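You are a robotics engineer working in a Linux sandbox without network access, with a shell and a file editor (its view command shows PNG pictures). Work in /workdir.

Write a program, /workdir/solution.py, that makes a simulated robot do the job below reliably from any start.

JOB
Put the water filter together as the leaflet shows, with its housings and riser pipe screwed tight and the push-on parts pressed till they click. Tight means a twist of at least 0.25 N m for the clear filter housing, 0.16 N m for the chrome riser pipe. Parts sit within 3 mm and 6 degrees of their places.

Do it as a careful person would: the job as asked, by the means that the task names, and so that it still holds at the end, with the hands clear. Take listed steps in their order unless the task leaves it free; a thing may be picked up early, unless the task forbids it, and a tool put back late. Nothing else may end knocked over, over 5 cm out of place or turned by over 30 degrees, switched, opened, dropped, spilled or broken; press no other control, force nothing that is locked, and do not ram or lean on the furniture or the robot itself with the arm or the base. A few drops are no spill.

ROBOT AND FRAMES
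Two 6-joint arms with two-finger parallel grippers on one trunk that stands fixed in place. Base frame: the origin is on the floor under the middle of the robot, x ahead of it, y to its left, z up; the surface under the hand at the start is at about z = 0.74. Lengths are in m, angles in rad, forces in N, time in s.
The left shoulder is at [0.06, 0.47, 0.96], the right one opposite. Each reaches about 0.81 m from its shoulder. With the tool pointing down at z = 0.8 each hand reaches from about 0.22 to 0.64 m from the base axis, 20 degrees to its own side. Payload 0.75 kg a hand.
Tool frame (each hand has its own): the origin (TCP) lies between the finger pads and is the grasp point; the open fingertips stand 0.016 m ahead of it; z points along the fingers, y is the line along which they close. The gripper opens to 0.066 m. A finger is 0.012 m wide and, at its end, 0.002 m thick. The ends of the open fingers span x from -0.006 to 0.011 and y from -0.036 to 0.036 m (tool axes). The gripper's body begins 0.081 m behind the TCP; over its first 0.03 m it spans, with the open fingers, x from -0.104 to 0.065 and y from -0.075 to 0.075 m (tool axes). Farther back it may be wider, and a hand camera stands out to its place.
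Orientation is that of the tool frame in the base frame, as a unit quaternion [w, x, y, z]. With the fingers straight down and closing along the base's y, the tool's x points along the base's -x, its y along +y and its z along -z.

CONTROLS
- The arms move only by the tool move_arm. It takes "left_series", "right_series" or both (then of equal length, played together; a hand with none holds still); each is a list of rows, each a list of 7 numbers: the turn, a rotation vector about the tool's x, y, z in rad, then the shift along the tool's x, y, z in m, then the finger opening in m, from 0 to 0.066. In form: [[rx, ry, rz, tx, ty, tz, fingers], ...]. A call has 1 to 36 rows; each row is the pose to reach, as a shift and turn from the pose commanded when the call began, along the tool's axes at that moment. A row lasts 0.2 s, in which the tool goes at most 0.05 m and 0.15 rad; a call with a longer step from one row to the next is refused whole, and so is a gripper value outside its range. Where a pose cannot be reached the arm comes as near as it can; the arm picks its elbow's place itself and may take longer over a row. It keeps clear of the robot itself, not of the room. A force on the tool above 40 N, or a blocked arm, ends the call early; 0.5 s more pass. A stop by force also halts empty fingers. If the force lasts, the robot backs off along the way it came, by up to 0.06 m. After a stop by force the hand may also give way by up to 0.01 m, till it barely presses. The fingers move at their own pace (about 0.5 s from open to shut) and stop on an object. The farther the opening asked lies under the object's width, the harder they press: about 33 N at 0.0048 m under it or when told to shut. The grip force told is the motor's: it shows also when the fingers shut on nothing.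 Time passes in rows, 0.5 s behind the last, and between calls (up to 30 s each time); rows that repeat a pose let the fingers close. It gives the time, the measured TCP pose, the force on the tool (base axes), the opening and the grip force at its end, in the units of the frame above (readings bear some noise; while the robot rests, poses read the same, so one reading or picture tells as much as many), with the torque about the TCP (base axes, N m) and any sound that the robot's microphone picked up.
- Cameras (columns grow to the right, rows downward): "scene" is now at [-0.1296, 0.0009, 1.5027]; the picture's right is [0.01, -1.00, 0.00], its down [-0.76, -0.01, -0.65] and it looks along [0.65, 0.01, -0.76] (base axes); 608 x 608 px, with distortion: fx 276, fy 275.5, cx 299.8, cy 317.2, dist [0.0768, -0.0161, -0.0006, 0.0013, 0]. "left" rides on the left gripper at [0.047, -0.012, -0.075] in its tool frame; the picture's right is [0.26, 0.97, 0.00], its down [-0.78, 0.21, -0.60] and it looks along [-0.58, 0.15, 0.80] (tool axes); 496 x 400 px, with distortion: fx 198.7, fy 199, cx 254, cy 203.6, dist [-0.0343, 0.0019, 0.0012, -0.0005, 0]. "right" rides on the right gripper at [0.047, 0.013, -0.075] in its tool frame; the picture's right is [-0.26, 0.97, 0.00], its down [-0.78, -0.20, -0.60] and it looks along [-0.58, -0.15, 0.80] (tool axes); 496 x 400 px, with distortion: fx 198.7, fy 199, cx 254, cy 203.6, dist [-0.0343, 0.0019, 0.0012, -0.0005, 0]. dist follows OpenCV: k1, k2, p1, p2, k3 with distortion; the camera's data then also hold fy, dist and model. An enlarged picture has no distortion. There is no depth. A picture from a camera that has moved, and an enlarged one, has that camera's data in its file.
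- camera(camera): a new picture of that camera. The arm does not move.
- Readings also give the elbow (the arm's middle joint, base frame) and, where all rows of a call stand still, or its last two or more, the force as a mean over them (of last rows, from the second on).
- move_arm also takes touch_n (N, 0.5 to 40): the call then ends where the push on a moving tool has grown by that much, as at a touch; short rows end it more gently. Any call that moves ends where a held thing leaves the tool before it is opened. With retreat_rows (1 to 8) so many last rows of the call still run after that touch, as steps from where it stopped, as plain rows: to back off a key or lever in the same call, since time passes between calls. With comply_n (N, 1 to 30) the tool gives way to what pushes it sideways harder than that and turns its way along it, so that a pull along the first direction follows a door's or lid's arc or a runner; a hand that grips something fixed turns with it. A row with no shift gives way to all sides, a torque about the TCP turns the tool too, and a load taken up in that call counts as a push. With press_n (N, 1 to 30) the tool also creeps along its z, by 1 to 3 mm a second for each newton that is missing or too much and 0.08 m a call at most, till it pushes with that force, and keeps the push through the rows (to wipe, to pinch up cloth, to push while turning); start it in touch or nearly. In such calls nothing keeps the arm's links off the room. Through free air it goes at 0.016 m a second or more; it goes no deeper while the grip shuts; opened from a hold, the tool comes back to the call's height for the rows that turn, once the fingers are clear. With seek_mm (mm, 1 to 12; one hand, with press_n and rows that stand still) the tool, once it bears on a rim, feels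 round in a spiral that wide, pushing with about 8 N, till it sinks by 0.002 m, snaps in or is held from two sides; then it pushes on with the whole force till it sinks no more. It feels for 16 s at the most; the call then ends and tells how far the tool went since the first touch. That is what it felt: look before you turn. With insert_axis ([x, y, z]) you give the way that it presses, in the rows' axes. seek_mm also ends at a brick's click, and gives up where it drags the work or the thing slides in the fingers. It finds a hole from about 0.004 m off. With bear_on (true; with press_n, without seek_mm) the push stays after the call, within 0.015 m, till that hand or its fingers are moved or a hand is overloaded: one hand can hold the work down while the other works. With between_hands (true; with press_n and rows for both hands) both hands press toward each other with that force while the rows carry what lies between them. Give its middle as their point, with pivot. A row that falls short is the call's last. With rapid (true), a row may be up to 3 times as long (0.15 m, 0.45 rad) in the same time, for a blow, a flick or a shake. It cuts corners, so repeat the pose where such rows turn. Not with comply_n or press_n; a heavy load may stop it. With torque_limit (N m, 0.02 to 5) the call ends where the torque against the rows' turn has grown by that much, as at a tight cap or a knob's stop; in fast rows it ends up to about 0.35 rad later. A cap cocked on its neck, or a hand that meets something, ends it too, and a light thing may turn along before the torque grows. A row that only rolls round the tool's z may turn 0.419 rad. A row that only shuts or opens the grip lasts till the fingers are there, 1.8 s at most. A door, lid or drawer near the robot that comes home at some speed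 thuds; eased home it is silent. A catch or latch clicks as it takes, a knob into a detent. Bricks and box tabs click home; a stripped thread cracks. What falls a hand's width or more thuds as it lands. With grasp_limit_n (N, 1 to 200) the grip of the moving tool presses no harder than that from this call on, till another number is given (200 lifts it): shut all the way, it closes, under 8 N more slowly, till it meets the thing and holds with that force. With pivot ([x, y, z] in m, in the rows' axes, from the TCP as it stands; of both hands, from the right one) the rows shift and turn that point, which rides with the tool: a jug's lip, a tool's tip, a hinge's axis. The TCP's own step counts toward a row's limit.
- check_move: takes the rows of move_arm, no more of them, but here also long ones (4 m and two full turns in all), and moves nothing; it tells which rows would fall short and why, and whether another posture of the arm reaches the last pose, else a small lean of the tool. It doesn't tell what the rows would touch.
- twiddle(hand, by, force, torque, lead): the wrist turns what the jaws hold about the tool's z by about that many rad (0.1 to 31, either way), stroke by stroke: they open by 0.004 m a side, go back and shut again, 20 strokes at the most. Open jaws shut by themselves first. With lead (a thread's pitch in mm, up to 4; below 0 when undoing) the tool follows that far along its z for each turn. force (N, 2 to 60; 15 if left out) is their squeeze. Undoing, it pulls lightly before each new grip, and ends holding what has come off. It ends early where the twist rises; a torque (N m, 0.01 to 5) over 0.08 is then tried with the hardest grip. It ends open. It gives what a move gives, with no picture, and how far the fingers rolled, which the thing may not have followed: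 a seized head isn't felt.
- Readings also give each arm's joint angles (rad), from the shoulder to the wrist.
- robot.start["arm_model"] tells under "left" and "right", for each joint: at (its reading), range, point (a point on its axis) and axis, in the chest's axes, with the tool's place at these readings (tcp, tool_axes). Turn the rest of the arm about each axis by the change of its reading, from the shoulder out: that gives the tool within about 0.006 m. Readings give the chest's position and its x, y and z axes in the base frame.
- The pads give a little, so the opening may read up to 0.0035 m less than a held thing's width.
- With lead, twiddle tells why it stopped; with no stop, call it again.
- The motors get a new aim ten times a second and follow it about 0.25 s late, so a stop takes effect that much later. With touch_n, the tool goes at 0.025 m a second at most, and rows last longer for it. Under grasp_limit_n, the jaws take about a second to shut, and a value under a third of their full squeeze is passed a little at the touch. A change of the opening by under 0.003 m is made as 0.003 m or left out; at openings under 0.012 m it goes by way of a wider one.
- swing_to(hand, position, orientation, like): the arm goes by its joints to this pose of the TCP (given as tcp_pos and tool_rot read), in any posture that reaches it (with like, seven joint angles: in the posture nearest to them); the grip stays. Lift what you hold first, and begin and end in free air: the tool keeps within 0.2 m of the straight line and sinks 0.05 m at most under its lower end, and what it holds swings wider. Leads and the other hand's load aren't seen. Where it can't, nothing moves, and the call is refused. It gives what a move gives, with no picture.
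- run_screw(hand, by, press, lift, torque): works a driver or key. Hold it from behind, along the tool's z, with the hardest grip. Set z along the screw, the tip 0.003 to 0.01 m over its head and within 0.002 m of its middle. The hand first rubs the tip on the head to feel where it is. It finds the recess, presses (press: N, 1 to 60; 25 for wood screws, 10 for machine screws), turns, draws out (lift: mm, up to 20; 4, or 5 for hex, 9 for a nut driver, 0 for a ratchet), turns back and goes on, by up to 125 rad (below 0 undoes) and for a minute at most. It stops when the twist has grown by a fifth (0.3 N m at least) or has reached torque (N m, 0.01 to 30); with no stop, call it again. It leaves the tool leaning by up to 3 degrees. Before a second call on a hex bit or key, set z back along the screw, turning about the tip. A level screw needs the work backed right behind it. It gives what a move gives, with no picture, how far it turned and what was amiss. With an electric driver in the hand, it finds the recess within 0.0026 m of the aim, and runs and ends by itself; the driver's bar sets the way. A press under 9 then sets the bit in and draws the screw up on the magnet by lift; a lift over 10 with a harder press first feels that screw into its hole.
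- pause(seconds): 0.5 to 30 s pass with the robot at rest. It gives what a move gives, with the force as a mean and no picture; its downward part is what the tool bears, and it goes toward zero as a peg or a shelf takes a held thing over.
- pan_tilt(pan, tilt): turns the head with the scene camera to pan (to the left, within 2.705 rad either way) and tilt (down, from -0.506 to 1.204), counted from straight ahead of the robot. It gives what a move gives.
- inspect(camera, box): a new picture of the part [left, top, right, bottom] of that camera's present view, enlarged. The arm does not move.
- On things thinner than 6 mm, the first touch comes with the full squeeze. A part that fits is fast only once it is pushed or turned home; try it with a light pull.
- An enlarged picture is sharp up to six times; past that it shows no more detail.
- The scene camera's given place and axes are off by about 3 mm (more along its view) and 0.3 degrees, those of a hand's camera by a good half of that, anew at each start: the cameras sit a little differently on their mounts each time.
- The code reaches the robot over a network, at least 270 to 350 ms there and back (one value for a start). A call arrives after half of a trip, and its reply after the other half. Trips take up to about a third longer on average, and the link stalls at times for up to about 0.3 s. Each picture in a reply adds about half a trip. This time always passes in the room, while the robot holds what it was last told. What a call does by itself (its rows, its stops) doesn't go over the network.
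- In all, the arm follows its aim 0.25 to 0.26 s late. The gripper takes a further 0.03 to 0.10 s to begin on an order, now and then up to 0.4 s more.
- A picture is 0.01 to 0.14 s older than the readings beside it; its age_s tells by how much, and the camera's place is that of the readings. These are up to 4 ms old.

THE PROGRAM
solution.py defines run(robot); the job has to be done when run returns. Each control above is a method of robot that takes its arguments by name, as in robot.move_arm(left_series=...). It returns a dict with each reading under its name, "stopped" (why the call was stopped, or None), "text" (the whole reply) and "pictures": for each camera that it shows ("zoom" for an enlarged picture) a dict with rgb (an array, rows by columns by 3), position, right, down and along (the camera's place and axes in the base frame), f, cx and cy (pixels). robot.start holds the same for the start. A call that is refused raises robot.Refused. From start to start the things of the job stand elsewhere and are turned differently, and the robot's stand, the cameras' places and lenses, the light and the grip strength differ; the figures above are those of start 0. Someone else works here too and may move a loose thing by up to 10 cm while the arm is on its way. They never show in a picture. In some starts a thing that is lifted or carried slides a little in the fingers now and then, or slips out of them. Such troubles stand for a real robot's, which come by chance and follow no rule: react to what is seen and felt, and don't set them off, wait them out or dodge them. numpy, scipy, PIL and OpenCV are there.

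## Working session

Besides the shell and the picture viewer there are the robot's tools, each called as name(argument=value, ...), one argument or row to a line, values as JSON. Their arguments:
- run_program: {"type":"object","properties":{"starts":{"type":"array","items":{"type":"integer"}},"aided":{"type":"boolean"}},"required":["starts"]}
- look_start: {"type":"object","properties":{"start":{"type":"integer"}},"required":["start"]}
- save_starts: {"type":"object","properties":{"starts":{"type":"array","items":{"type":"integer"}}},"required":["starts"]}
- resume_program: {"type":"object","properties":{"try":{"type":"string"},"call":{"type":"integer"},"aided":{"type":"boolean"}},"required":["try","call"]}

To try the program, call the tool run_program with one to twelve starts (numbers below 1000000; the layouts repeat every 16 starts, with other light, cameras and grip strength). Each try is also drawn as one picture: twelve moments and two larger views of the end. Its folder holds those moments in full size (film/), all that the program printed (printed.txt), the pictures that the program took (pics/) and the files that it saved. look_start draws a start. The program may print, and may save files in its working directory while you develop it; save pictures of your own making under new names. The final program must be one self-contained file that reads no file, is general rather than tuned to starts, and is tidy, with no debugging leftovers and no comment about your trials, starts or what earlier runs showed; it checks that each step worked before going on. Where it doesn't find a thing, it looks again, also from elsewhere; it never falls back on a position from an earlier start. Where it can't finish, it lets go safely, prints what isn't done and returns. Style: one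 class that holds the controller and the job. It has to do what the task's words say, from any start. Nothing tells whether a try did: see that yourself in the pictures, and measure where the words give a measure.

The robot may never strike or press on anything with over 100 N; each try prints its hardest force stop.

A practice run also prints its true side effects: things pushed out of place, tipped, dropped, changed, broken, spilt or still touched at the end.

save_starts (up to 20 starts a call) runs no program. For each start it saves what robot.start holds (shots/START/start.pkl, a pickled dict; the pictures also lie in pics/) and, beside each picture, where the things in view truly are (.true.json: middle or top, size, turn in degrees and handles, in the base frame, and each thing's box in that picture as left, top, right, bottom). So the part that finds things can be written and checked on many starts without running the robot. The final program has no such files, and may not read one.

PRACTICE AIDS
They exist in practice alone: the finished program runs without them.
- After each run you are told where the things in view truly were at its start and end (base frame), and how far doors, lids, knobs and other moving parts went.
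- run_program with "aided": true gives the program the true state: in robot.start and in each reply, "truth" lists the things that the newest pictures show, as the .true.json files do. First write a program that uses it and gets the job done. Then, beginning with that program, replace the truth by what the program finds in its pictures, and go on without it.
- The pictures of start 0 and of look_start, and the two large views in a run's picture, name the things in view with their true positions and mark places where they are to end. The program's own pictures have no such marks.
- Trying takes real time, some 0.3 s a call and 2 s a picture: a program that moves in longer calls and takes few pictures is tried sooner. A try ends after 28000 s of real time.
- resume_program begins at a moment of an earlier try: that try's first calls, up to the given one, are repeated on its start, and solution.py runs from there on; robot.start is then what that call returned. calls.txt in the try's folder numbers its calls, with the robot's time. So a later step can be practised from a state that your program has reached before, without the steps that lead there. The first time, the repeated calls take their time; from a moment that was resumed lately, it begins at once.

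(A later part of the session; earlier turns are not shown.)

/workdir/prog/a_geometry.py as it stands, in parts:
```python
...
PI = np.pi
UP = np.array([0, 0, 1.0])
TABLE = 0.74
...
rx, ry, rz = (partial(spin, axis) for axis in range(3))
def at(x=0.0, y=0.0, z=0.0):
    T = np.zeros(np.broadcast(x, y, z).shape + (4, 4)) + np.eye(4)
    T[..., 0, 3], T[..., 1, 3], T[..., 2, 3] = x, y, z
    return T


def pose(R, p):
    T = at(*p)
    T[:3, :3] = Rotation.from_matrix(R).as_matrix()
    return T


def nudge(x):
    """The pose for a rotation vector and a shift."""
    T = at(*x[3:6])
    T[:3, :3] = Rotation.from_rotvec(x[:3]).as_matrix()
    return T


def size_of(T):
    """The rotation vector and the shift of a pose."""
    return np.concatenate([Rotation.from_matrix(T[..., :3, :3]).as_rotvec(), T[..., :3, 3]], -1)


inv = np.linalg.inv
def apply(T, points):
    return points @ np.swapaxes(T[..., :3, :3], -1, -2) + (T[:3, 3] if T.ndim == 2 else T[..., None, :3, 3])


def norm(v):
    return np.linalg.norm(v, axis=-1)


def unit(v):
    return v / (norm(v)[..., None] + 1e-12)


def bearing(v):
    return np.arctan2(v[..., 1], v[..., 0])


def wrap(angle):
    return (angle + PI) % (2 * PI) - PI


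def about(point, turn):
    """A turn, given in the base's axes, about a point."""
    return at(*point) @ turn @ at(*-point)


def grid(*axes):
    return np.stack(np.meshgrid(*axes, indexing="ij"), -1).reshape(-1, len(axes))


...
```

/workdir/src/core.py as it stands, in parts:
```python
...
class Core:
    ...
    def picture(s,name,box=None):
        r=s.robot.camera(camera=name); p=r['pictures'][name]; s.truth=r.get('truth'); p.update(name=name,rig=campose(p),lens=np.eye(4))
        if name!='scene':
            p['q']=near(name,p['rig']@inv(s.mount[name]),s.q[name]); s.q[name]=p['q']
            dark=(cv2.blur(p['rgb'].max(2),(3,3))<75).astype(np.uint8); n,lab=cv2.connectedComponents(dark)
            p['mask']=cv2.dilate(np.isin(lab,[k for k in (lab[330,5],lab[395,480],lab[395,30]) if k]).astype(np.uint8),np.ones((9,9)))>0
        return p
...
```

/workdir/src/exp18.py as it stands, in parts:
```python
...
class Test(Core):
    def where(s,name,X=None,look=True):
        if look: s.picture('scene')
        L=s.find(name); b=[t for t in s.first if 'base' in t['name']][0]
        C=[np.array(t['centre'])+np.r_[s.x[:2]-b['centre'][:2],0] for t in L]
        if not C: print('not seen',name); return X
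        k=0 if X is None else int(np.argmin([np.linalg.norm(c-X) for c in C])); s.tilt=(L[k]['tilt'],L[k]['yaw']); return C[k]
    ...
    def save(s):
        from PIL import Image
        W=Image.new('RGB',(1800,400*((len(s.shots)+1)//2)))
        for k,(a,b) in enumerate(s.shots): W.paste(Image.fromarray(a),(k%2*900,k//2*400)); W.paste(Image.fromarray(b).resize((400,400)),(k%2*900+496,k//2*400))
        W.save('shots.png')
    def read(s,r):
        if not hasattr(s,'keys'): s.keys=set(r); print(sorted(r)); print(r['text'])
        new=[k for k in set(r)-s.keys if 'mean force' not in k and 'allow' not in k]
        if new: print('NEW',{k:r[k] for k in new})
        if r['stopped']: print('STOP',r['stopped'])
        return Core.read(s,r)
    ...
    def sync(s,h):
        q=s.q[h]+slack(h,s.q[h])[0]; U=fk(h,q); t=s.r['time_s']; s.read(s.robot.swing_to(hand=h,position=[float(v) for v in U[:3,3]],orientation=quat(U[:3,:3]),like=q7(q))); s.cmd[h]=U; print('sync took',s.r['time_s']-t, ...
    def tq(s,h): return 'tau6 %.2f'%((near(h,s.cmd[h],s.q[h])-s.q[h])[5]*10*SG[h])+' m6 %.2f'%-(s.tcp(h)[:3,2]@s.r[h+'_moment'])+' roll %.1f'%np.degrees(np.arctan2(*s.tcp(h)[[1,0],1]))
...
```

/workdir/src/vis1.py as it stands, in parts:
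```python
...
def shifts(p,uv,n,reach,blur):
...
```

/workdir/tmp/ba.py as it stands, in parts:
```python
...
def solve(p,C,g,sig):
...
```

```bash
cd /workdir
cat > prog/b_shapes.py <<'E'


# ---------------------------------------------------------------- shapes

QUARTERS = (np.arange(4) + 0.5) / 4
RAY = np.r_[np.arange(1, 8), np.geomspace(8, 130, 22)][:, None, None] / 1000


def circle(angle):
    return np.stack([np.cos(angle), np.sin(angle), 0 * angle], -1)


def lathe(profile, colour=None, creases=(), place=np.eye(4)):
    """A turned piece. profile: radius and height in mm, from its foot round the outside to its top."""
    corners = np.array(profile, float) / 1000
    sides = np.diff(corners, axis=0)
    foot = corners[:, 1].min() - 0.001
    section = np.zeros((int((corners[:, 1].max() - foot) * 4000) + 5, int(corners[:, 0].max() * 4000) + 5), np.uint8)
    cv2.fillPoly(section, [np.round((corners - [0, foot]) * 4000).astype(np.int32)], 1)
    skin = [r * circle(np.linspace(0, 2 * PI, int(r * 3500) + 2)) + z * UP
            for a, b in zip(corners, corners[1:]) for r, z in np.linspace(a, b, int(norm(b - a) / 0.0018) + 2)]
    return SimpleNamespace(corners=corners, lengths=norm(sides), normals=unit(sides[:, ::-1] * [1, -1]), foot=foot,
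                           section=cv2.erode(section, np.ones((3, 3))) > 0, creases=creases, colour=colour,
                           place=place, skin=np.concatenate(skin), outline=lathe_outline)


def slab(half_x, half_y, height, radius=0, colour=None, place=np.eye(4)):
    """The top of a box whose edges are rounded by radius (mm)."""
    size = np.array([half_x, half_y, height, radius]) / 1000
    skin = grid(*[np.linspace(-half, half, int(half / 0.001) + 2) for half in size[:2]], [size[2]])
    return SimpleNamespace(size=size, section=None, colour=colour, place=place, skin=skin, outline=slab_outline)


def moved(piece, T):
    return SimpleNamespace(**{**vars(piece), "place": T @ piece.place})


def shape(*pieces, extras=()):
    """Pieces are seen and solid; extras are only solid."""
    skins = [apply(piece.place, piece.skin) for piece in (*pieces, *extras)]
    skin = np.concatenate(skins).astype(np.float32)
    painted = [(piece.colour, points[np.random.default_rng(0).permutation(len(points))[:160]])
               for piece, points in zip(pieces, skins) if piece.colour]
    _, spread = np.unique(np.round(skin / 0.009), axis=0, return_index=True)
    return SimpleNamespace(pieces=pieces, skin=skin, hull=skin[spread], foot=skins[0], painted=painted,
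                           centre=(skin.min(0) + skin.max(0)).astype(float) / 2)


def lathe_outline(piece, eye):
    """Short runs of four points along the edges: points, tangents, outward directions, is it a contour."""
    corners, normals, runs = piece.corners, piece.normals, []
    for k in range(1, len(corners) - 1):
        count = max(8, round(corners[k, 0] * 2 * PI / 0.006))
        out = circle((np.arange(count)[:, None] + QUARTERS) * 2 * PI / count)
        points = corners[k, 0] * out + corners[k, 1] * UP
        view = eye - points.mean(1)
        before, after = (r * (out.mean(1) * view).sum(1) + z * view[:, 2] for r, z in normals[k - 1:k + 1])
        convex = normals[k - 1, 0] * normals[k, 1] > normals[k - 1, 1] * normals[k, 0]
        contour = (before * after < 0) & convex
        seen = contour | ((before > 0) & (after > 0) & (k in piece.creases))
        r, z = normals[k - 1] + normals[k]
        tangent = out[..., [1, 0, 2]] * [-1, 1, 0]
        runs.append((points[seen], tangent[seen], (r * out + z * UP)[seen], contour[seen]))
    for k, (r, z) in enumerate(normals):
        count = round(piece.lengths[k] / 0.005)
        graze = (corners[k, 0] - z * (eye[2] - corners[k, 1]) / max(r, 0.3)) / max(norm(eye[:2]), 1e-6)
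        if count and r > 0.3 and abs(graze) < 0.98:
            steps = ((np.arange(count)[:, None] + QUARTERS) / count)[..., None]
            along = corners[k] + steps * (corners[k + 1] - corners[k])
            for out in circle(bearing(eye) + np.arccos(graze) * np.array([-1, 1])):
                points = along[..., :1] * out + along[..., 1:] * UP
                runs.append((points, 0 * points + r * UP - z * out, 0 * points + r * out + z * UP, np.ones(count, bool)))
    return runs


def slab_outline(piece, eye):
    half_x, half_y, height, radius = piece.size
    runs = []
    for k, out in enumerate(circle(np.arange(4) * PI / 2)):
        half, reach = (half_x, half_y) if k % 2 else (half_y, half_x)
        along, count = np.cross(UP, out), int(half / 0.0032)
        middle = out * (reach - radius) + (height - radius) * UP
        view = eye - middle - along * ((eye - middle) @ along)
        across = unit(np.cross(along, view))
        graze = radius / norm(view) * unit(view) + across * np.sign(across @ out)
        if graze[2] > 0 or radius == 0:
            steps = ((np.arange(count)[:, None] + QUARTERS) / count * 2 - 1)[..., None]
            points = middle + radius * graze + along * steps * (half - 0.005)
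            runs.append((points, 0 * points + along, 0 * points + graze, np.ones(count, bool)))
    return runs


def within(thing, points):
    """Which points, given in the shape's frame, lie in its turned pieces."""
    hit = np.zeros(points.shape[:-1], bool)
    for piece in thing.pieces:
        if piece.section is not None:
            local = apply(inv(piece.place), points)
            rows, columns = piece.section.shape
            hit |= piece.section[np.clip(np.rint((local[..., 2] - piece.foot) * 4000).astype(int), 0, rows - 1),
                                 np.minimum(np.rint(norm(local[..., :2]) * 4000).astype(int), columns - 1)]
    return hit


def facing(thing, points, eye):
    return ~within(thing, points + RAY * unit(eye - points)).any(0)


def outline(thing, eye):
    runs = []
    for piece in thing.pieces:
        R = piece.place[:3, :3].T
        runs += [(points @ R + piece.place[:3, 3], tangents @ R, outward @ R, contour)
                 for points, tangents, outward, contour in piece.outline(piece, apply(inv(piece.place), eye))]
    runs = [np.concatenate(column) for column in zip(*runs)]
    seen = facing(thing, runs[0][:, 1:3].mean(1), eye)
    return [column[seen] for column in runs]


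BOSS = [(0, 31), (21.3, 31), (21.3, 42), (19, 43.8), (17.16, 43.8), (17.16, 32), (4.96, 32), (4.96, 46), (3, 48), (0, 48)]
BOSS_X, SOCKET_X, STUD_X = (-0.078, 0.0, 0.078), -0.136, 0.138
BASE = shape(slab(158, 45.22, 32.1, 7.7, "white"),
             *[lathe(BOSS, None, (4, 7), at(x)) for x in BOSS_X],
             lathe([(0, 31), (9.9, 31), (9.9, 44), (6.5, 44), (4.42, 42.2), (4.42, 33), (0, 33)], None, (4,), at(SOCKET_X)),
             lathe([(0, 31), (5.1, 31), (5.1, 40), (3.5, 41.7), (0, 41.7)], None, (), at(STUD_X)))
BOARD_RIM = [slab(150, 1.5, 11, place=at(y=y)) for y in (-0.1185, 0.1185)] + \
            [slab(1.5, 120, 11, place=at(x)) for x in (-0.1485, 0.1485)]
GREEN_BOARD = shape(slab(150, 120, 8, 0, "mint"), *[slab(2, 110, 15, place=at(x)) for x in (-0.085, -0.055)], extras=BOARD_RIM)
BEIGE_BOARD = shape(slab(150, 120, 8, 0, "beige"),
                    lathe([(0, 8), (5, 8), (5, 17), (4, 18), (0, 18)], None, (3,), at(-0.01, -0.06)),
                    lathe([(0, 8), (9, 8), (9, 22), (4.5, 22), (4.5, 9), (0, 9)], None, (2, 3), at(-0.1, 0.07)), extras=BOARD_RIM)
LEAFLET = shape(slab(100, 215, 4, 0, "white", ry(-0.9) @ at(0.1)))


def cartridge(colour):
    return shape(lathe([(5.2, 0), (15, 0), (15, 6), (14.3, 6.5), (14.3, 73.5), (15, 74), (15, 80), (7, 80), (5.2, 78),
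                        (5.2, 0)], colour, (6, 7)))


SHAPES = {
    "ring": shape(lathe([(22.5, 0.1), (22.6, 0), (26.5, 0), (26.5, 4), (22.5, 4), (22.5, 0.1), (22.6, 0)], "red")),
    "white": cartridge("white"), "black": cartridge("black"), "green": cartridge("green"),
    "housing": shape(lathe([(21.6, 0), (26.8, 0), (26.8, 18), (24.9, 18), (21.6, 18), (21.6, 0), (26.8, 0)], "blue", (2,)),
                     lathe([(0, 18), (25, 18), (25, 74), (23.7, 80.5), (20, 86), (14.5, 89.7), (8, 91), (0, 91)])),
    "connector": shape(lathe([(0, 11.5), (9, 11.5), (9, 26), (7.5, 27.5), (4.2, 27.5), (4.2, 31), (5.5, 31), (4.3, 37),
                              (5.3, 37), (4, 43), (0, 43)], "orange"),
                       lathe([(0, 0), (3.2, 0), (4.2, 1), (4.2, 11.5), (0, 11.5)], "orange")),
    "riser": shape(lathe([(0, 0), (13.8, 0), (13.8, 14), (11, 18), (0, 18)], "chrome"),
                   lathe([(0, 18), (7.5, 18), (7.5, 76), (5, 76), (5, 86.5), (3.5, 88), (0, 88)], "chrome")),
    "spout": shape(lathe([(0, 0), (12, 0), (12, 26), (3.5, 26), (3.5, 36), (2.5, 37), (0, 37)], "chrome"),
                   lathe([(0, 11), (4.5, 11), (4.5, 47), (0, 47)], "chrome", (), at(z=0.018) @ rx(PI / 2)),
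                   lathe([(0, 0), (4.5, 0), (4.5, 12), (0, 12)], "chrome", (), at(y=-0.0555, z=0.002))),
    "knob": shape(lathe([(0, 0), (12.8, 0), (12.8, 14), (11, 16), (0, 16)], "blue")),
}
E
cat > prog/c_vision.py <<'E'


# ---------------------------------------------------------------- pictures

MIX = np.array([[0.2, 0.25, 0.15], [0.7, -0.7, 0], [0.4, 0.4, -0.8]], np.float32)
FIT_ROUNDS = ((7, 3.5), (6, 2.5), (4, 1.5), (3, 1), (3, 0.8))


def as_view(picture):
    """A picture with its lens, and with the pose that the robot tells for its camera."""
    told = pose(np.column_stack([picture["right"], picture["down"], picture["along"]]), picture["position"])
    return SimpleNamespace(rgb=picture["rgb"], tones=None, told=told, pose=told, dist=picture.get("dist"),
                           focal=np.array([picture["f"], picture.get("fy", picture["f"])]),
                           middle=np.array([picture["cx"], picture["cy"]]), hides=None, play=0.01)


def project(view, points):
    local = apply(inv(view.pose), points)
    xy = local[..., :2] / np.maximum(local[..., 2:], 1e-3)
    if view.dist is not None:
        k1, k2, p1, p2, k3 = view.dist
        r2 = np.minimum((xy ** 2).sum(-1, keepdims=True), 4)
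        xy = xy * (1 + r2 * (k1 + r2 * (k2 + r2 * k3)) + 2 * (xy @ [[p2], [p1]])) + r2 * [p2, p1]
    return xy * view.focal + view.middle


def on_level(view, pixel, z):
    """Where the ray through a pixel of an undistorted picture meets a level."""
    ray = view.pose[:3, :3] @ np.r_[(pixel - view.middle) / view.focal, 1]
    return view.pose[:3, 3] + ray * (z - view.pose[2, 3]) / ray[2]


def scale_at(view, point):
    """Pixels to the metre."""
    return view.focal[0] / max(apply(inv(view.pose), point)[2], 0.02)


def in_frame(view, pixels):
    return ((pixels > 3) & (pixels < np.array(view.rgb.shape[1::-1]) - 4)).all(-1)


def seen_edges(view, thing, T):
    """The shape's edges that the picture can show: points, pixels, outward normals, is it a contour."""
    points, tangents, outward, contour = outline(thing, apply(inv(T), view.pose[:3, 3]))
    points = apply(T, points)
    pixels = project(view, points)
    along, out = (project(view, points + 1e-4 * way @ T[:3, :3].T) - pixels for way in (tangents, outward))
    normals = unit(along)[..., ::-1] * [1, -1]
    normals *= np.where((out * normals).sum((1, 2)) < 0, -1, 1)[:, None, None]
    seen = in_frame(view, pixels).all(1) & (norm(along).min(1) > 2.5e-5 * scale_at(view, apply(T, thing.centre)))
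    if view.hides:
        seen[seen] = ~view.hides(points[seen].mean(1))
    return points[seen], pixels[seen], normals[seen], contour[seen]


def nearest_edges(view, pixels, normals, reach, sigma, step):
    """For each run of points, how far off the likeliest edge lies, and how clear it is (0 to 1)."""
    offsets = np.arange(-reach, reach + 0.25, 0.5)
    probes = (pixels[:, :, None] + step * offsets[:, None] * normals[:, :, None]).astype(np.float32)
    colours = cv2.remap(view.rgb, probes.reshape(-1, len(offsets), 2), None, cv2.INTER_LINEAR, None, cv2.BORDER_REPLICATE)
    tones = colours.reshape(len(pixels), 4, -1, 3).mean(1) @ MIX.T
    slope = 2 * norm(gaussian_filter1d(tones, 1.4, axis=1, order=1, mode="nearest"))
    peak = (slope[:, 1:-1] >= slope[:, :-2]) & (slope[:, 1:-1] > slope[:, 2:])
    best = (peak * np.sqrt(slope[:, 1:-1]) * np.exp(-0.5 * (offsets[1:-1] / sigma) ** 2)).argmax(1)
    rows = np.arange(len(best))
    a, b, c = (slope[rows, best + k] for k in range(3))
    found = offsets[best + 1] + 0.25 * np.clip((a - c) / (a - 2 * b + c - 1e-9), -1, 1)
    return found * step, b / (b + 8) * peak[rows, best]


def fit(views, thing, T, prior, guess=None, shifts=None):
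    """Lays the shape's edges on those of the pictures.

    prior is the covariance of a turn about the shape's centre and a shift, around the pose T. The search
    begins at guess, displaced in each picture by its shift (pixels). Each picture may slide by its play.
    """
    centre = apply(T, thing.centre)
    steps = [max(1.0, 0.0005 * scale_at(view, centre)) for view in views]
    belief = np.diag(np.r_[np.zeros(6), np.repeat([view.play ** -2 for view in views], 2)])
    belief[:6, :6] = inv(prior)
    x = np.zeros(len(belief))
    if guess is not None:
        x[:6] = size_of(about(-centre, guess @ inv(T)))
    result = SimpleNamespace(pose=T, centre=centre, offset=x[:6], cov=prior, quality=0.0, count=0)
    for reach, sigma in ((0, 2),) * (shifts is not None) + FIT_ROUNDS:
        rows = []
        for k, (view, step) in enumerate(zip(views, steps)):
            points, pixels, normals, _ = seen_edges(view, thing, about(centre, nudge(x)) @ T)
            if len(points) < 4:
                continue
            if reach:
                found, clear = nearest_edges(view, pixels + x[6 + 2 * k:8 + 2 * k], normals, reach, sigma, step)
            else:
                found, clear = normals.mean(1) @ shifts[k], np.full(len(points), 0.5)
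            pull = np.stack([((project(view, points + 1e-5 * way) - pixels) * normals).sum(2) / 1e-5 for way in np.eye(3)], -1)
            J = np.zeros((len(points), len(x)))
            J[:, :6] = np.concatenate([np.cross(points - centre - x[3:6], pull), pull], -1).mean(1)
            J[:, 6 + 2 * k:8 + 2 * k] = normals.mean(1)
            rows.append((J / step, found / step, clear))
        if not rows:
            return result
        J, found, clear = (np.concatenate(column) for column in zip(*rows))
        change, miss = np.zeros(len(x)), found * bool(reach)
        for _ in range(5):
            weight = clear / (miss ** 2 + sigma ** 2 / 4) / 4
            information = J.T @ (J * weight[:, None]) + belief
            change = np.linalg.solve(information, J.T @ (weight * found) - belief @ x)
            miss = found - J @ change
        x = x + change
    return SimpleNamespace(pose=about(centre, nudge(x)) @ T, centre=centre, offset=x[:6], cov=inv(information)[:6, :6],
                           quality=(clear * np.exp(-0.5 * (miss / 0.7) ** 2)).mean(), count=len(miss))


def search(view, thing, poses, reach, coarse, paints=None):
    """Slides the shape, in each pose, over the picture by up to reach pixels: (score, pose, shift), best first."""
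    templates = []
    for T in poses:
        _, pixels, normals, contour = seen_edges(view, thing, T)
        if len(pixels) < 6:
            continue
        pixels, normals = pixels.mean(1), normals.mean(1)
        parts = [(pixels, np.rint(bearing(normals) / PI * 8).astype(int) % 8, 1.0)]
        if paints:
            eye, inner = apply(inv(T), view.pose[:3, 3]), np.concatenate([points for _, points in thing.painted])
            inner = apply(T, inner[facing(thing, inner, eye)])
            outer = (pixels + 2.5 * coarse * normals)[contour]
            parts += [(project(view, inner), 8, 1.0), (outer, 8, -0.6)]
        templates.append((T, [part for part in parts if len(part[0])]))
    if not templates:
        return []
    span = int(reach / coarse) + 1
    every = np.concatenate([pixels for _, parts in templates for pixels, _, _ in parts])
    corner = np.floor(every.min(0) / coarse - span - 2) * coarse
    size = (np.ceil((every.max(0) - corner) / coarse) + span + 3).astype(int)
    to_window = np.array([[1, 0, -corner[0]], [0, 1, -corner[1]]]) / coarse

    def window(image):
        image = cv2.GaussianBlur(image, (0, 0), 0.5 * coarse)
        return cv2.warpAffine(image, to_window, tuple(size), borderMode=cv2.BORDER_REPLICATE).astype(np.float32)

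    tones = window(view.rgb) @ MIX.T
    dx, dy = cv2.Sobel(tones, -1, 1, 0) / 8, cv2.Sobel(tones, -1, 0, 1) / 8
    slopes = [norm(dx * float(np.cos(a)) + dy * float(np.sin(a))) for a in np.arange(8) * PI / 8]
    layers = [slope / (slope + 8) - 0.5 * cross / (cross + 8) for slope, cross in zip(slopes, slopes[4:] + slopes[:4])]
    if paints:
        layers.append(window(paints[thing.painted[0][0]]) / 255)
    results = []
    for T, parts in templates:
        score = np.zeros((2 * span + 1, 2 * span + 1), np.float32)
        for pixels, which, weight in parts:
            cells = np.rint((pixels - corner) / coarse).astype(int) - span
            total = np.zeros_like(score)
            for (u, v), k in zip(cells.tolist(), np.broadcast_to(which, len(cells)).tolist()):
                total += layers[k][v:v + len(score), u:u + len(score)]
            score += total * (weight / len(cells))
        _, best, _, cell = cv2.minMaxLoc(score)
        results.append((best, T, (np.array(cell) - span) * coarse))
    return sorted(results, key=lambda result: -result[0])


def plan_view(views):
    """Joins pictures of one camera into one that looks straight down on the table."""
    eye, step, size = views[0].pose[:3, 3], 0.0008, (1700, 1000)
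    plan = as_view({"rgb": None, "position": eye, "right": [0, -1, 0], "down": [-1, 0, 0], "along": [0, 0, -1],
                    "f": (eye[2] - TABLE) / step, "cx": (0.68 - eye[1]) / step, "cy": (0.98 - eye[0]) / step})
    coarse = grid(0.98 - (np.arange(size[1] // 10) * 10 + 4.5) * step, 0.68 - (np.arange(size[0] // 10) * 10 + 4.5) * step, [TABLE])
    depth = np.full(size[::-1], 3, np.float32)
    for view in views:
        pixels = cv2.resize(project(view, coarse).reshape(size[1] // 10, -1, 2).astype(np.float32), size)
        image = cv2.remap(view.rgb, pixels, None, cv2.INTER_CUBIC)
        if plan.rgb is None:
            plan.rgb, whole = image, image[::8, ::8].copy()
            continue
        inside = np.minimum(pixels, np.float32(view.rgb.shape[1::-1]) - pixels).min(2)
        shared = inside[::8, ::8] > 3
        if shared.any():
            gain = whole[shared].mean(0) / image[::8, ::8][shared].mean(0)
            better = inside > depth
            plan.rgb[better] = np.minimum(image[better] * np.float32(gain), 255)
            depth[better] = inside[better]
    return plan
E
cat > tmp/lib.py <<'E'
import pickle,glob,sys,time,os
os.environ['OMP_NUM_THREADS']=os.environ['OPENBLAS_NUM_THREADS']='1'
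for f in sorted(glob.glob('/workdir/prog/[a-e]_*.py')): exec(compile(open(f).read(),f,'exec'))
from PIL import Image
np.set_printoptions(precision=1,suppress=True,linewidth=200)
DIRS=sorted(glob.glob('/workdir/runs/02[78]*'))
def load(i): return pickle.load(open(DIRS[i]+'/data.pkl','rb'))
def draw(view,thing,T,im=None,k=1,col=(255,0,0)):
    im=cv2.resize(view.rgb,None,fx=k,fy=k,interpolation=cv2.INTER_CUBIC) if im is None else im
    P,uv,n,c=seen_edges(view,thing,T)
    for v in uv.reshape(-1,2): im[int(round((v[1]+.5)*k-.5)),int(round((v[0]+.5)*k-.5))]=col
    return im
KEY={'base':'base','ring':'ring','white s':'white','black':'black','green m':'green','clear':'housing','riser':'riser','spout':'spout','knob':'knob','connector':'connector','green h':'gboard','beige':'bboard'}
def kind(t): return [v for k,v in KEY.items() if k in t['name']][0]
E
cat > tmp/col.py <<'E'
exec(open('/workdir/tmp/lib.py').read())
for i in range(16):
    D=load(i); t0=time.time(); V=plan_view([as_view(p) for p in [D['scene']]+D['tiles']]); dt=time.time()-t0
    Image.fromarray(V.rgb).save(f'tmp/plan{i}.png')
    T={kind(t):t for v in D['views'] for t in v[2]}; T.update({kind(t):t for t in D['truth']})
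    def col(X,r=4): u=project(V,np.array(X)).astype(int); return np.median(V.rgb[u[1]-r:u[1]+r,u[0]-r:u[0]+r].reshape(-1,3),0)
    B=at(*T['base']['centre'][:2],.77)@rz(np.radians(T['base']['yaw'])); w=col(apply(B,np.array([.04,.025,0])))
    S=V.rgb[::4,::4].reshape(-1,3).astype(float); wood=np.median(S,0)
    ok=(S[:,2]>np.percentile(S[:,2],93)); est=np.median(S[ok],0)
    def f(c): c=c/w; return '%3d,%3d,%3d'%(100*c.max(),*(100*(np.diff(c))/c.max()))
    print('%2d'%i,w.astype(int),'est',f(est),'wood',f(wood),*[k[:4]+' '+f(col(T[k]['centre'],12 if 'board' in k else 4)) for k in ('gboard','bboard','white','black','green','knob','connector') if k in T])
print(dt)
E
python3 tmp/col.py
```

```text
Traceback (most recent call last):
  File "/workdir/tmp/col.py", line 5, in <module>
    T={kind(t):t for v in D['views'] for t in v[2]}; T.update({kind(t):t for t in D['truth']})
       ~~~~^^^
  File "<string>", line 14, in kind
IndexError: list index out of range
```

```bash
cd /workdir && sed -i "s/if k in t\['name'\]\]\[0\]/if k in t['name']].__add__([t['name']])[0]/" tmp/lib.py && sed -i "s/^print(dt)/print(dt,list(T))/" tmp/col.py && python3 tmp/col.py
```

```text
 0 [233 230 231] est 101, -2, -2 wood  78,-13,-18 gboa  69, 29,-17 bboa  63,-11,-19 whit  87, -2, -5 blac   4, -8,  4 gree  34, 68,-53 knob  30, 19, 70 conn  22,-61,-31
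 1 [243 255 255] est 100, -1,  2 wood  78,-13,-14 gboa  65, 31,-12 bboa  79,-10,-14 whit 104, -3,  0 blac   6,  2, 12 gree 104, -4,  0 knob  50, 19, 65 conn  63,-63,-31
 2 [222 233 241] est  98,  0, -2 wood  78,-12,-18 gboa  67, 30,-18 bboa  59,-10,-20 whit  92, -1, -4 blac   7, -4,  8 gree  42, 65,-46 knob  72, 26, 62 conn  98,-53,-34
 3 [224 218 205] est  97, -2, -1 wood  76,-14,-18 gboa  64, 29,-20 bboa  77,-11,-20 whit  87, -1, -5 blac   5,-17,  5 gree  41, 63,-49 knob  64, 25, 63 conn 102,-45,-26
 4 [251 249 255] est 102,  0, -4 wood  78,-14,-18 gboa  87, 19,-20 bboa  78,-10,-20 whit  90, -2, -5 blac   6, -5,  3 gree  43, 64,-47 knob  69, 26, 62 conn  96,-56,-32
 5 [220 228 233] est 103, -2, -2 wood  80,-12,-16 gboa  57, 31,-15 bboa  79,-10,-17 whit  90, -3, -3 blac   6,  3, 11 gree  43, 65,-44 knob  73, 26, 63 conn  72,-42,-25
 6 [255 255 255] est  98,  0,  0 wood  80,-13,-18 gboa  68, 28,-18 bboa  73, -7,-18 whit  92, -1, -3 blac   7, -5,  5 gree  46, 63,-46 knob  73, 23, 59 conn  59,-71,-27
 7 [252 255 255] est 100,  0,  0 wood  80,-11,-16 gboa  73, 29,-14 bboa  64, -9,-17 whit  95,  0, -1 blac   7, -6,  5 gree  45, 63,-46 knob  73, 21, 63 conn  59,-61,-28
 8 [238 242 247] est  97, -2, -2 wood  81,-13,-18 gboa  55, 26, 58 bboa  82, -9,-19 whit  92, -3, -4 blac   7, -7, -1 gree  45, 62,-44 knob  34, 16, 73 conn  40,-70,-26
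 9 [255 255 255] est 100,  0,  0 wood  85,-11,-17 gboa  88, 21,-17 bboa  89, -6,-18 whit  98, -1, -3 blac  10, -7,  3 gree  45, 62,-47 knob  75, 22, 59 conn  90,-52,-28
10 [247 245 239] est 100, -2, -1 wood  77,-15,-18 gboa  38, 24,  0 bboa  79,-10,-20 whit  89, -3, -5 blac   6,-11, -4 gree  41, 64,-48 knob  65, 26, 62 conn  96,-55,-33
11 [246 241 239] est 100, -1, -1 wood  76,-13,-18 gboa  69, 28,-17 bboa  60, 27, 59 whit  89, -1, -5 blac   6,-17, 13 gree  36, 64,-47 knob  66, 26, 62 conn  88,-57,-32
numpy/_core/fromnumeric.py:3860: RuntimeWarning: Mean of empty slice.
  return _methods._mean(a, axis=axis, dtype=dtype,
numpy/_core/_methods.py:136: RuntimeWarning: invalid value encountered in divide
  ret = um.true_divide(
Traceback (most recent call last):
  File "/workdir/tmp/col.py", line 11, in <module>
    print('%2d'%i,w.astype(int),'est',f(est),'wood',f(wood),*[k[:4]+' '+f(col(T[k]['centre'],12 if 'board' in k else 4)) for k in ('gboard','bboard','white','black','green','knob','connector') if k in T])
                                      ~^^^^^
  File "/workdir/tmp/col.py", line 10, in f
    def f(c): c=c/w; return '%3d,%3d,%3d'%(100*c.max(),*(100*(np.diff(c))/c.max()))
                            ~~~~~~~~~~~~~^~~~~~~~~~~~~~~~~~~~~~~~~~~~~~~~~~~~~~~~~~
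ValueError: cannot convert float NaN to integer
```

```bash
cd /workdir && python3 - <<'E'
s=open('prog/c_vision.py').read()
a=s.index('    depth = np.full(size[::-1], 3, np.float32)')
s=s[:a]+'''    plan.rgb, total = np.zeros((*size[::-1], 3), np.uint8), np.zeros(size[::-1], np.float32)
    for view in views:
        pixels = cv2.resize(project(view, coarse).reshape(size[1] // 10, -1, 2).astype(np.float32), size)
        border = np.minimum(pixels, np.float32(view.rgb.shape[1::-1]) - pixels).min(2)
        weight = np.clip(border - 3, 0, 40 if view.dist is None else 1) ** 2
        plan.rgb = cv2.blendLinear(plan.rgb, cv2.remap(view.rgb, pixels, None, cv2.INTER_CUBIC), total, weight)
        total += weight
    return plan
'''
open('prog/c_vision.py','w').write(s)
E
cat > tmp/t.py <<'E'
exec(open('/workdir/tmp/lib.py').read())
for i in range(16):
    D=load(i); print(i,{(t['name'],tuple(t['centre'])) for T in [v[2] for v in D['views']]+[D['truth']] for t in T if kind(t)==t['name'] or abs(t['centre'][1])>.6 or t['centre'][0]>.85})
    V=plan_view([as_view(p) for p in [D['scene']]+D['tiles']]); Image.fromarray(V.rgb).save(f'tmp/plan{i}.png')
W=Image.new('RGB',(1700,1000))
for k,i in enumerate((8,12,9,13)): W.paste(Image.open(f'tmp/plan{i}.png').resize((850,500),Image.LANCZOS),(k%2*850,k//2*500))
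W.save('tmp/m.png')
E
python3 tmp/t.py
```

```text
0 {('water filter leaflet', (0.797, -0.041, 0.873))}
1 {('water filter leaflet', (0.764, -0.065, 0.873))}
2 {('water filter leaflet', (0.835, -0.025, 0.873))}
3 {('water filter leaflet', (0.892, 0.04, 0.873))}
4 {('water filter leaflet', (0.855, -0.085, 0.873))}
5 {('water filter leaflet', (0.841, -0.057, 0.873))}
6 {('water filter leaflet', (0.728, 0.128, 0.873))}
7 {('water filter leaflet', (0.807, 0.089, 0.873))}
8 {('water filter leaflet', (0.817, -0.106, 0.873))}
9 {('water filter leaflet', (0.797, -0.058, 0.873))}
10 {('water filter leaflet', (0.789, 0.095, 0.873))}
11 {('water filter leaflet', (0.751, 0.049, 0.873))}
12 {('water filter leaflet', (0.818, 0.068, 0.873))}
13 {('water filter leaflet', (0.792, 0.151, 0.873))}
14 {('water filter leaflet', (0.763, -0.049, 0.873))}
15 {('water filter leaflet', (0.806, 0.128, 0.873))}
```

View /workdir/tmp/m.png

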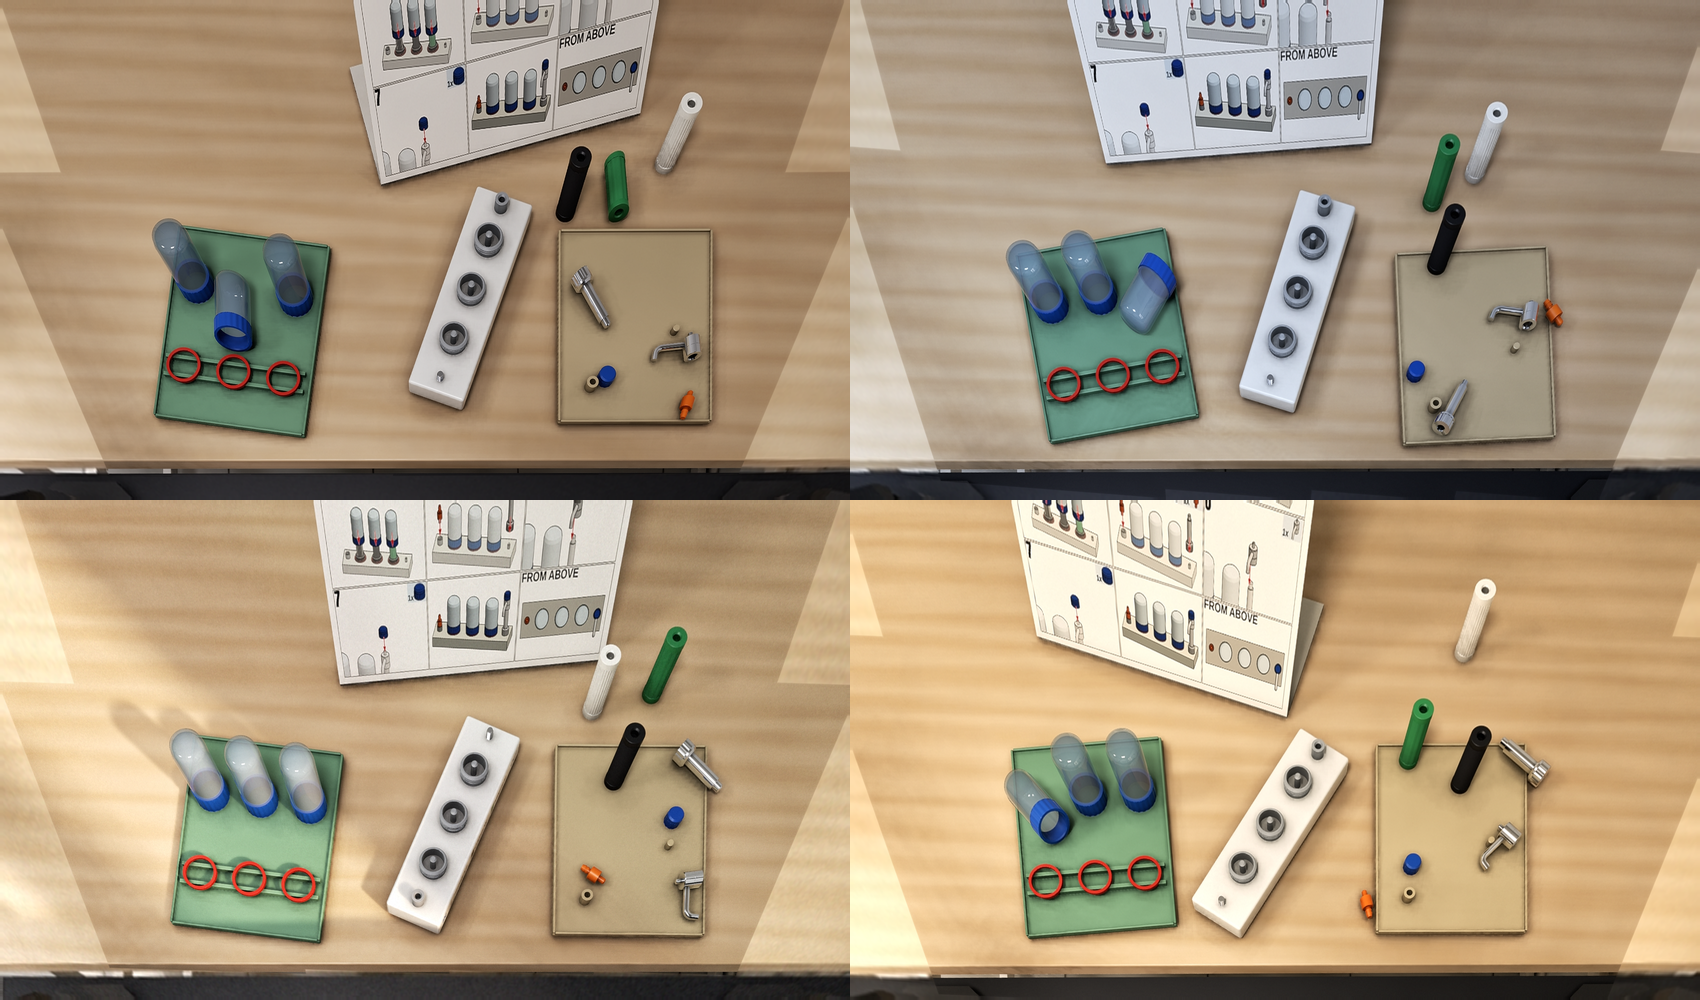

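```bash
cd /workdir && python3 - <<'E'
exec(open('/workdir/tmp/lib.py').read())
for i in (0,8,13): print({(tuple(t['size']),t['yaw'],t.get('tilt')) for v in load(i)['views'] for t in v[2] if 'leaflet' in t['name']})
E
cat > prog/d_survey.py <<'E'


# ---------------------------------------------------------------- the table as a map of heights

CELL = 0.002
MAP_CORNER, MAP_SIZE = np.array([-0.1, -0.9]), (600, 900)


def cells(points):
    index = ((points[..., :2] - MAP_CORNER) / CELL).astype(int)
    return np.clip(index[..., 0], 0, MAP_SIZE[0] - 1), np.clip(index[..., 1], 0, MAP_SIZE[1] - 1)


def relief(things):
    heights = np.full(MAP_SIZE, TABLE, np.float32)
    for thing in things:
        points = apply(thing.pose, thing.shape.skin)
        np.maximum.at(heights, cells(points), points[:, 2].astype(np.float32))
    return cv2.morphologyEx(heights, cv2.MORPH_CLOSE, np.ones((2, 2)), anchor=(0, 0))


def laid(thing, turn):
    """The shape so turned, with its centre over the origin and its lowest point at height 0."""
    x, y, _ = apply(turn, thing.centre)
    return at(-x, -y, -apply(turn, thing.skin)[:, 2].min()) @ turn


def set_down(thing, T, heights):
    """The pose T, raised or lowered until the shape's first piece rests on the map."""
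    foot = apply(T, thing.foot)
    foot = foot[foot[:, 2] < foot[:, 2].min() + 0.0004]
    return at(z=np.percentile(heights[cells(foot)], 92) - foot[:, 2].min()) @ T


# The ways in which each thing can rest: its turn, and over what range its heading makes a difference.
UPRIGHT, ON_SIDE = (np.eye(4), 0), (ry(PI / 2), 2 * PI)
RESTS = {
    "ring": [UPRIGHT], "housing": [UPRIGHT, (ry(1.595), 2 * PI)], "connector": [ON_SIDE],
    **{colour: [UPRIGHT, (ry(PI / 2), PI)] for colour in ("white", "black", "green")},
    "riser": [(ry(1.675), 2 * PI), UPRIGHT], "knob": [UPRIGHT, (ry(PI), 0), ON_SIDE],
    "spout": [(rx(0.13) @ ry(PI / 2), 2 * PI), (rx(0.13) @ ry(-PI / 2), 2 * PI), (np.eye(4), 2 * PI)],
}


# ---------------------------------------------------------------- finding things

# Where each paint lies in (green - red, blue - green) / brightness, its spread there, and its range of brightness.
PAINTS = {
    "red": (-0.8, -0.03, 0.16, 0.15, 9), "orange": (-0.57, -0.3, 0.14, 0.2, 9), "blue": (0.24, 0.6, 0.2, 0.12, 9),
    "green": (0.62, -0.45, 0.18, 0.12, 9), "mint": (0.27, -0.16, 0.09, 0.25, 9), "black": (0, 0, 9, -1, 0.22),
    "white": (-0.01, -0.02, 0.07, 0.68, 9), "chrome": (-0.02, -0.02, 0.07, 0.2, 9), "wood": (-0.12, -0.18, 0.07, 0.4, 9),
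}


def paints_in(rgb, white):
    """For each paint, a picture of how much each pixel looks like it."""
    red, green, blue = cv2.split(cv2.GaussianBlur(rgb, (0, 0), 1) / np.float32(white))
    bright = np.maximum(np.maximum(red, green), blue) + 0.02
    a, b = (green - red) / bright, (blue - green) / bright
    paints = {}
    for name, (a0, b0, spread, low, high) in PAINTS.items():
        like = np.exp(-0.5 * (((a - a0) ** 2 + (b - b0) ** 2) / spread ** 2) ** 2)
        paints[name] = np.uint8(255 * like * np.clip(np.minimum(bright - low, high - bright) / 0.08 + 0.5, 0, 1))
    yellow = cv2.blur(a - 0.75 * b, (7, 7))
    paints["beige"] = np.uint8(paints["wood"] * np.clip((yellow - np.median(yellow[::4, ::4])) / 0.04, 0, 1))
    return paints


def strike_out(view, paints, thing, T):
    """Takes a thing that has been found out of the paints."""
    mask = np.zeros(view.rgb.shape[:2], np.uint8)
    for piece in thing.pieces:
        pixels = project(view, apply(T @ piece.place, piece.skin[::5]))
        if piece.section is None:
            pixels = np.r_[pixels, project(view, apply(T @ piece.place, piece.skin[::5] * [1, 1, 0]))]
        if len(piece.skin) and (piece.colour == "red"):
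            cv2.polylines(mask, [cv2.convexHull(np.int32(pixels))], True, 1, 14)
        else:
            cv2.fillConvexPoly(mask, cv2.convexHull(np.int32(pixels)), 1)
    mask = cv2.dilate(mask, np.ones((5, 5))) > 0
    own = {piece.colour for piece in thing.pieces}
    for name in own | {"white", "chrome"}:
        if name:
            paints[name][mask] = 0


def seeds_in(paint, radius, count):
    """The middles of the largest patches of a paint."""
    mass = cv2.GaussianBlur(cv2.resize(paint, None, fx=0.25, fy=0.25, interpolation=cv2.INTER_AREA) / np.float32(255),
                            (0, 0), radius / 8)
    seeds, first = [], mass.max()
    while len(seeds) < count and mass.max() > max(0.3 * first, 0.04):
        cell = cv2.minMaxLoc(mass)[3]
        seeds.append(np.array(cell) * 4 + 1.5)
        cv2.circle(mass, cell, int(radius / 4) + 1, 0, -1)
    return seeds


def resting_prior(shift, height, lean, turn=0.15):
    return np.diag([lean, lean, turn, shift, shift, height]) ** 2


def locate(view, paints, thing, rests, heights, count=2):
    """The best place for a shape in a plan view: (score, pose)."""
    radius = norm(thing.hull - thing.centre).max()
    large, pixel = radius > 0.1, 1 / scale_at(view, TABLE * UP)
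    coarse, painted = (6 if large else 2), np.concatenate([points for _, points in thing.painted]).mean(0)
    prior = resting_prior(0.008, 0.001, 0.003) if large else resting_prior(0.005, 0.002, 0.05)

    def resting(T):
        return T if large else set_down(thing, T, heights)

    def slid(T, shift):
        centre = apply(T, thing.centre)
        return resting(at(*(on_level(view, project(view, centre) + shift, centre[2]) - centre)) @ T)

    found = []
    for seed in seeds_in(paints[thing.painted[0][0]], min(radius, 0.15) / pixel, count):
        poses = []
        for turn, span in rests:
            T = at(z=TABLE) @ (turn if large else laid(thing, turn))
            low, high = span if np.ndim(span) else (0, span)
            for heading in np.arange(low, high + 1e-6, min(0.011 / radius, 0.26) if radius < 0.1 else 0.08):
                U = at(z=TABLE) @ rz(heading) @ at(z=-TABLE) @ T
                middle = apply(U, painted)
                poses.append(resting(at(*(on_level(view, seed, middle[2]) - middle)) @ U))
        found += [(score, slid(T, shift)) for score, T, shift in search(view, thing, poses, 0.8 * radius / pixel, coarse, paints)[:4]]
    best = (0.0, None)
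    for _, T in sorted(found, key=lambda entry: -entry[0])[:5]:
        if large:
            turned = [about(apply(T, thing.centre), rz(angle)) @ T for angle in np.arange(-3, 4) * 0.02]
            T = slid(*search(view, thing, turned, 0.02 / pixel, 2, paints)[0][1:])
        result = fit([view], thing, T, prior)
        score = result.quality + sum(entry[0] for entry in search(view, thing, [result.pose], 0, 2, paints))
        if score > best[0]:
            best = (score, result.pose)
    return best
E
cat > tmp/sv.py <<'E'
exec(open('/workdir/tmp/lib.py').read())
ORDER=[('ring',3),('housing',3),('knob',1),('connector',1),('green',1),('black',1),('white',1),('riser',1),('spout',1)]
def survey(V):
    S=V.rgb[:850:4,::4].reshape(-1,3); white=np.median(S[S[:,2]>=np.percentile(S[:,2],93)],0)
    paints=paints_in(V.rgb,white); things=[]; H=relief([])
    front=np.nonzero(paints['wood'].mean(1)>80)[0].max()
    for p in paints.values(): p[front:]=0
    for k,sh,span in (('leaflet',LEAFLET,(-.6,.6)),('base',BASE,2*PI),('gboard',GREEN_BOARD,2*PI),('bboard',BEIGE_BOARD,2*PI)):
        t0=time.time(); sc,T=locate(V,paints,sh,[(np.eye(4),span)],H,1); things.append(SimpleNamespace(kind=k,shape=sh,pose=T,score=sc,dt=time.time()-t0))
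        if 'board' not in k: strike_out(V,paints,sh,T)
    H=relief(things)
    for k,n in ORDER:
        for j in range(n):
            t0=time.time(); sc,T=locate(V,paints,SHAPES[k],RESTS[k],H,3 if k in('riser','spout','white') else 2)
            if T is None: print('none',k); continue
            things.append(SimpleNamespace(kind=k,shape=SHAPES[k],pose=T,score=sc,dt=time.time()-t0)); strike_out(V,paints,SHAPES[k],T)
    return things,paints
if __name__=='__main__':
  for i in map(int,sys.argv[1:]):
    D=load(i); V=plan_view([as_view(p) for p in [D['scene']]+D['tiles']]); things,paints=survey(V); im=V.rgb.copy()
    TR=[t for t in D['truth']]; TR+=list({t['name']:t for v in D['views'] for t in v[2] if t['name'] not in [a['name'] for a in TR]}.values())
    out=[]; e0=None
    for t in things:
        draw(V,t.shape,t.pose,im,col=(255,0,255)); c=apply(t.pose,t.shape.centre); L=[a for a in TR if kind(a)==t.kind]
        if not L: out.append('%s %.2f'%(t.kind[:4],t.score)); continue
        a=min(L,key=lambda a:norm(a['centre']-c)); e=(c-a['centre'])*1e3
        if t.kind=='base': e0=e*[1,1,0]
        elif e0 is not None: e=e-e0
        if t.kind in ('base','gboard','bboard'): ang=np.degrees(wrap(bearing(t.pose[:3,0])-np.radians(a['yaw']+(90 if 'board' in t.kind else 0))))
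        else: ang=np.degrees(np.arccos(t.pose[2,2]))-a['tilt']
        out.append('%s %.2f(%d,%d,%d;%d)'%(t.kind[:4],t.score,*np.round(e),round(ang)))
    print(i,' '.join(out),'%.0fs'%sum(t.dt for t in things)); Image.fromarray(im).save(f'tmp/sv{i}.png'); pickle.dump([(t.kind,t.pose) for t in things],open(f'tmp/sv{i}.pkl','wb'))
E
python3 tmp/sv.py 0 2
```

```text
{((0.42, 0.193, 0.265), -93.0, 0)}
{((0.42, 0.193, 0.265), -75.0, 0)}
{((0.42, 0.193, 0.265), -108.0, 0)}
0 leaf 1.98 base 1.68(8,5,18;1) gboa 1.33(1,4,4;0) bboa 1.69(4,-3,2;0) ring 1.86(3,3,-1;3) ring 1.80(2,6,-1;3) ring 1.83(3,6,-1;1) hous 1.49(1,3,0;4) hous 1.45(4,5,0;3) hous 1.36(0,5,0;4) knob 1.71(0,-3,3;90) conn 1.48(3,-2,-1;2) gree 1.72(4,-1,1;0) blac 1.57(3,-3,2;0) whit 1.42(4,-3,0;0) rise 1.10(5,-5,-2;0) spou 1.08(1,-3,-2;0) 6s
2 leaf 2.01 base 1.86(-1,-1,16;0) gboa 1.34(0,1,4;180) bboa 1.79(4,-3,1;0) ring 1.98(4,4,-7;0) ring 1.93(6,2,-7;3) ring 1.89(5,3,-7;4) hous 1.54(-4,-1,6;2) hous 1.34(-4,-1,6;2) hous 1.30(-5,-2,0;3) knob 1.78(0,0,2;90) conn 1.61(6,-3,-3;-1) gree 1.80(2,-2,1;0) blac 1.76(6,-4,-2;0) whit 1.62(5,-3,-2;0) rise 1.20(3,-4,-3;1) spou 1.22(1,-6,-5;1) 6s
```

```bash
cd /workdir && python3 - <<'E'
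from PIL import Image
W=Image.new('RGB',(1400,1400))
W.paste(Image.open('tmp/sv0.png').crop((100,230,1500,930)),(0,0)); W.paste(Image.open('tmp/sv2.png').crop((200,230,1600,930)),(0,700)); W.save('tmp/m.png')
E
```

```text
(no output)
```

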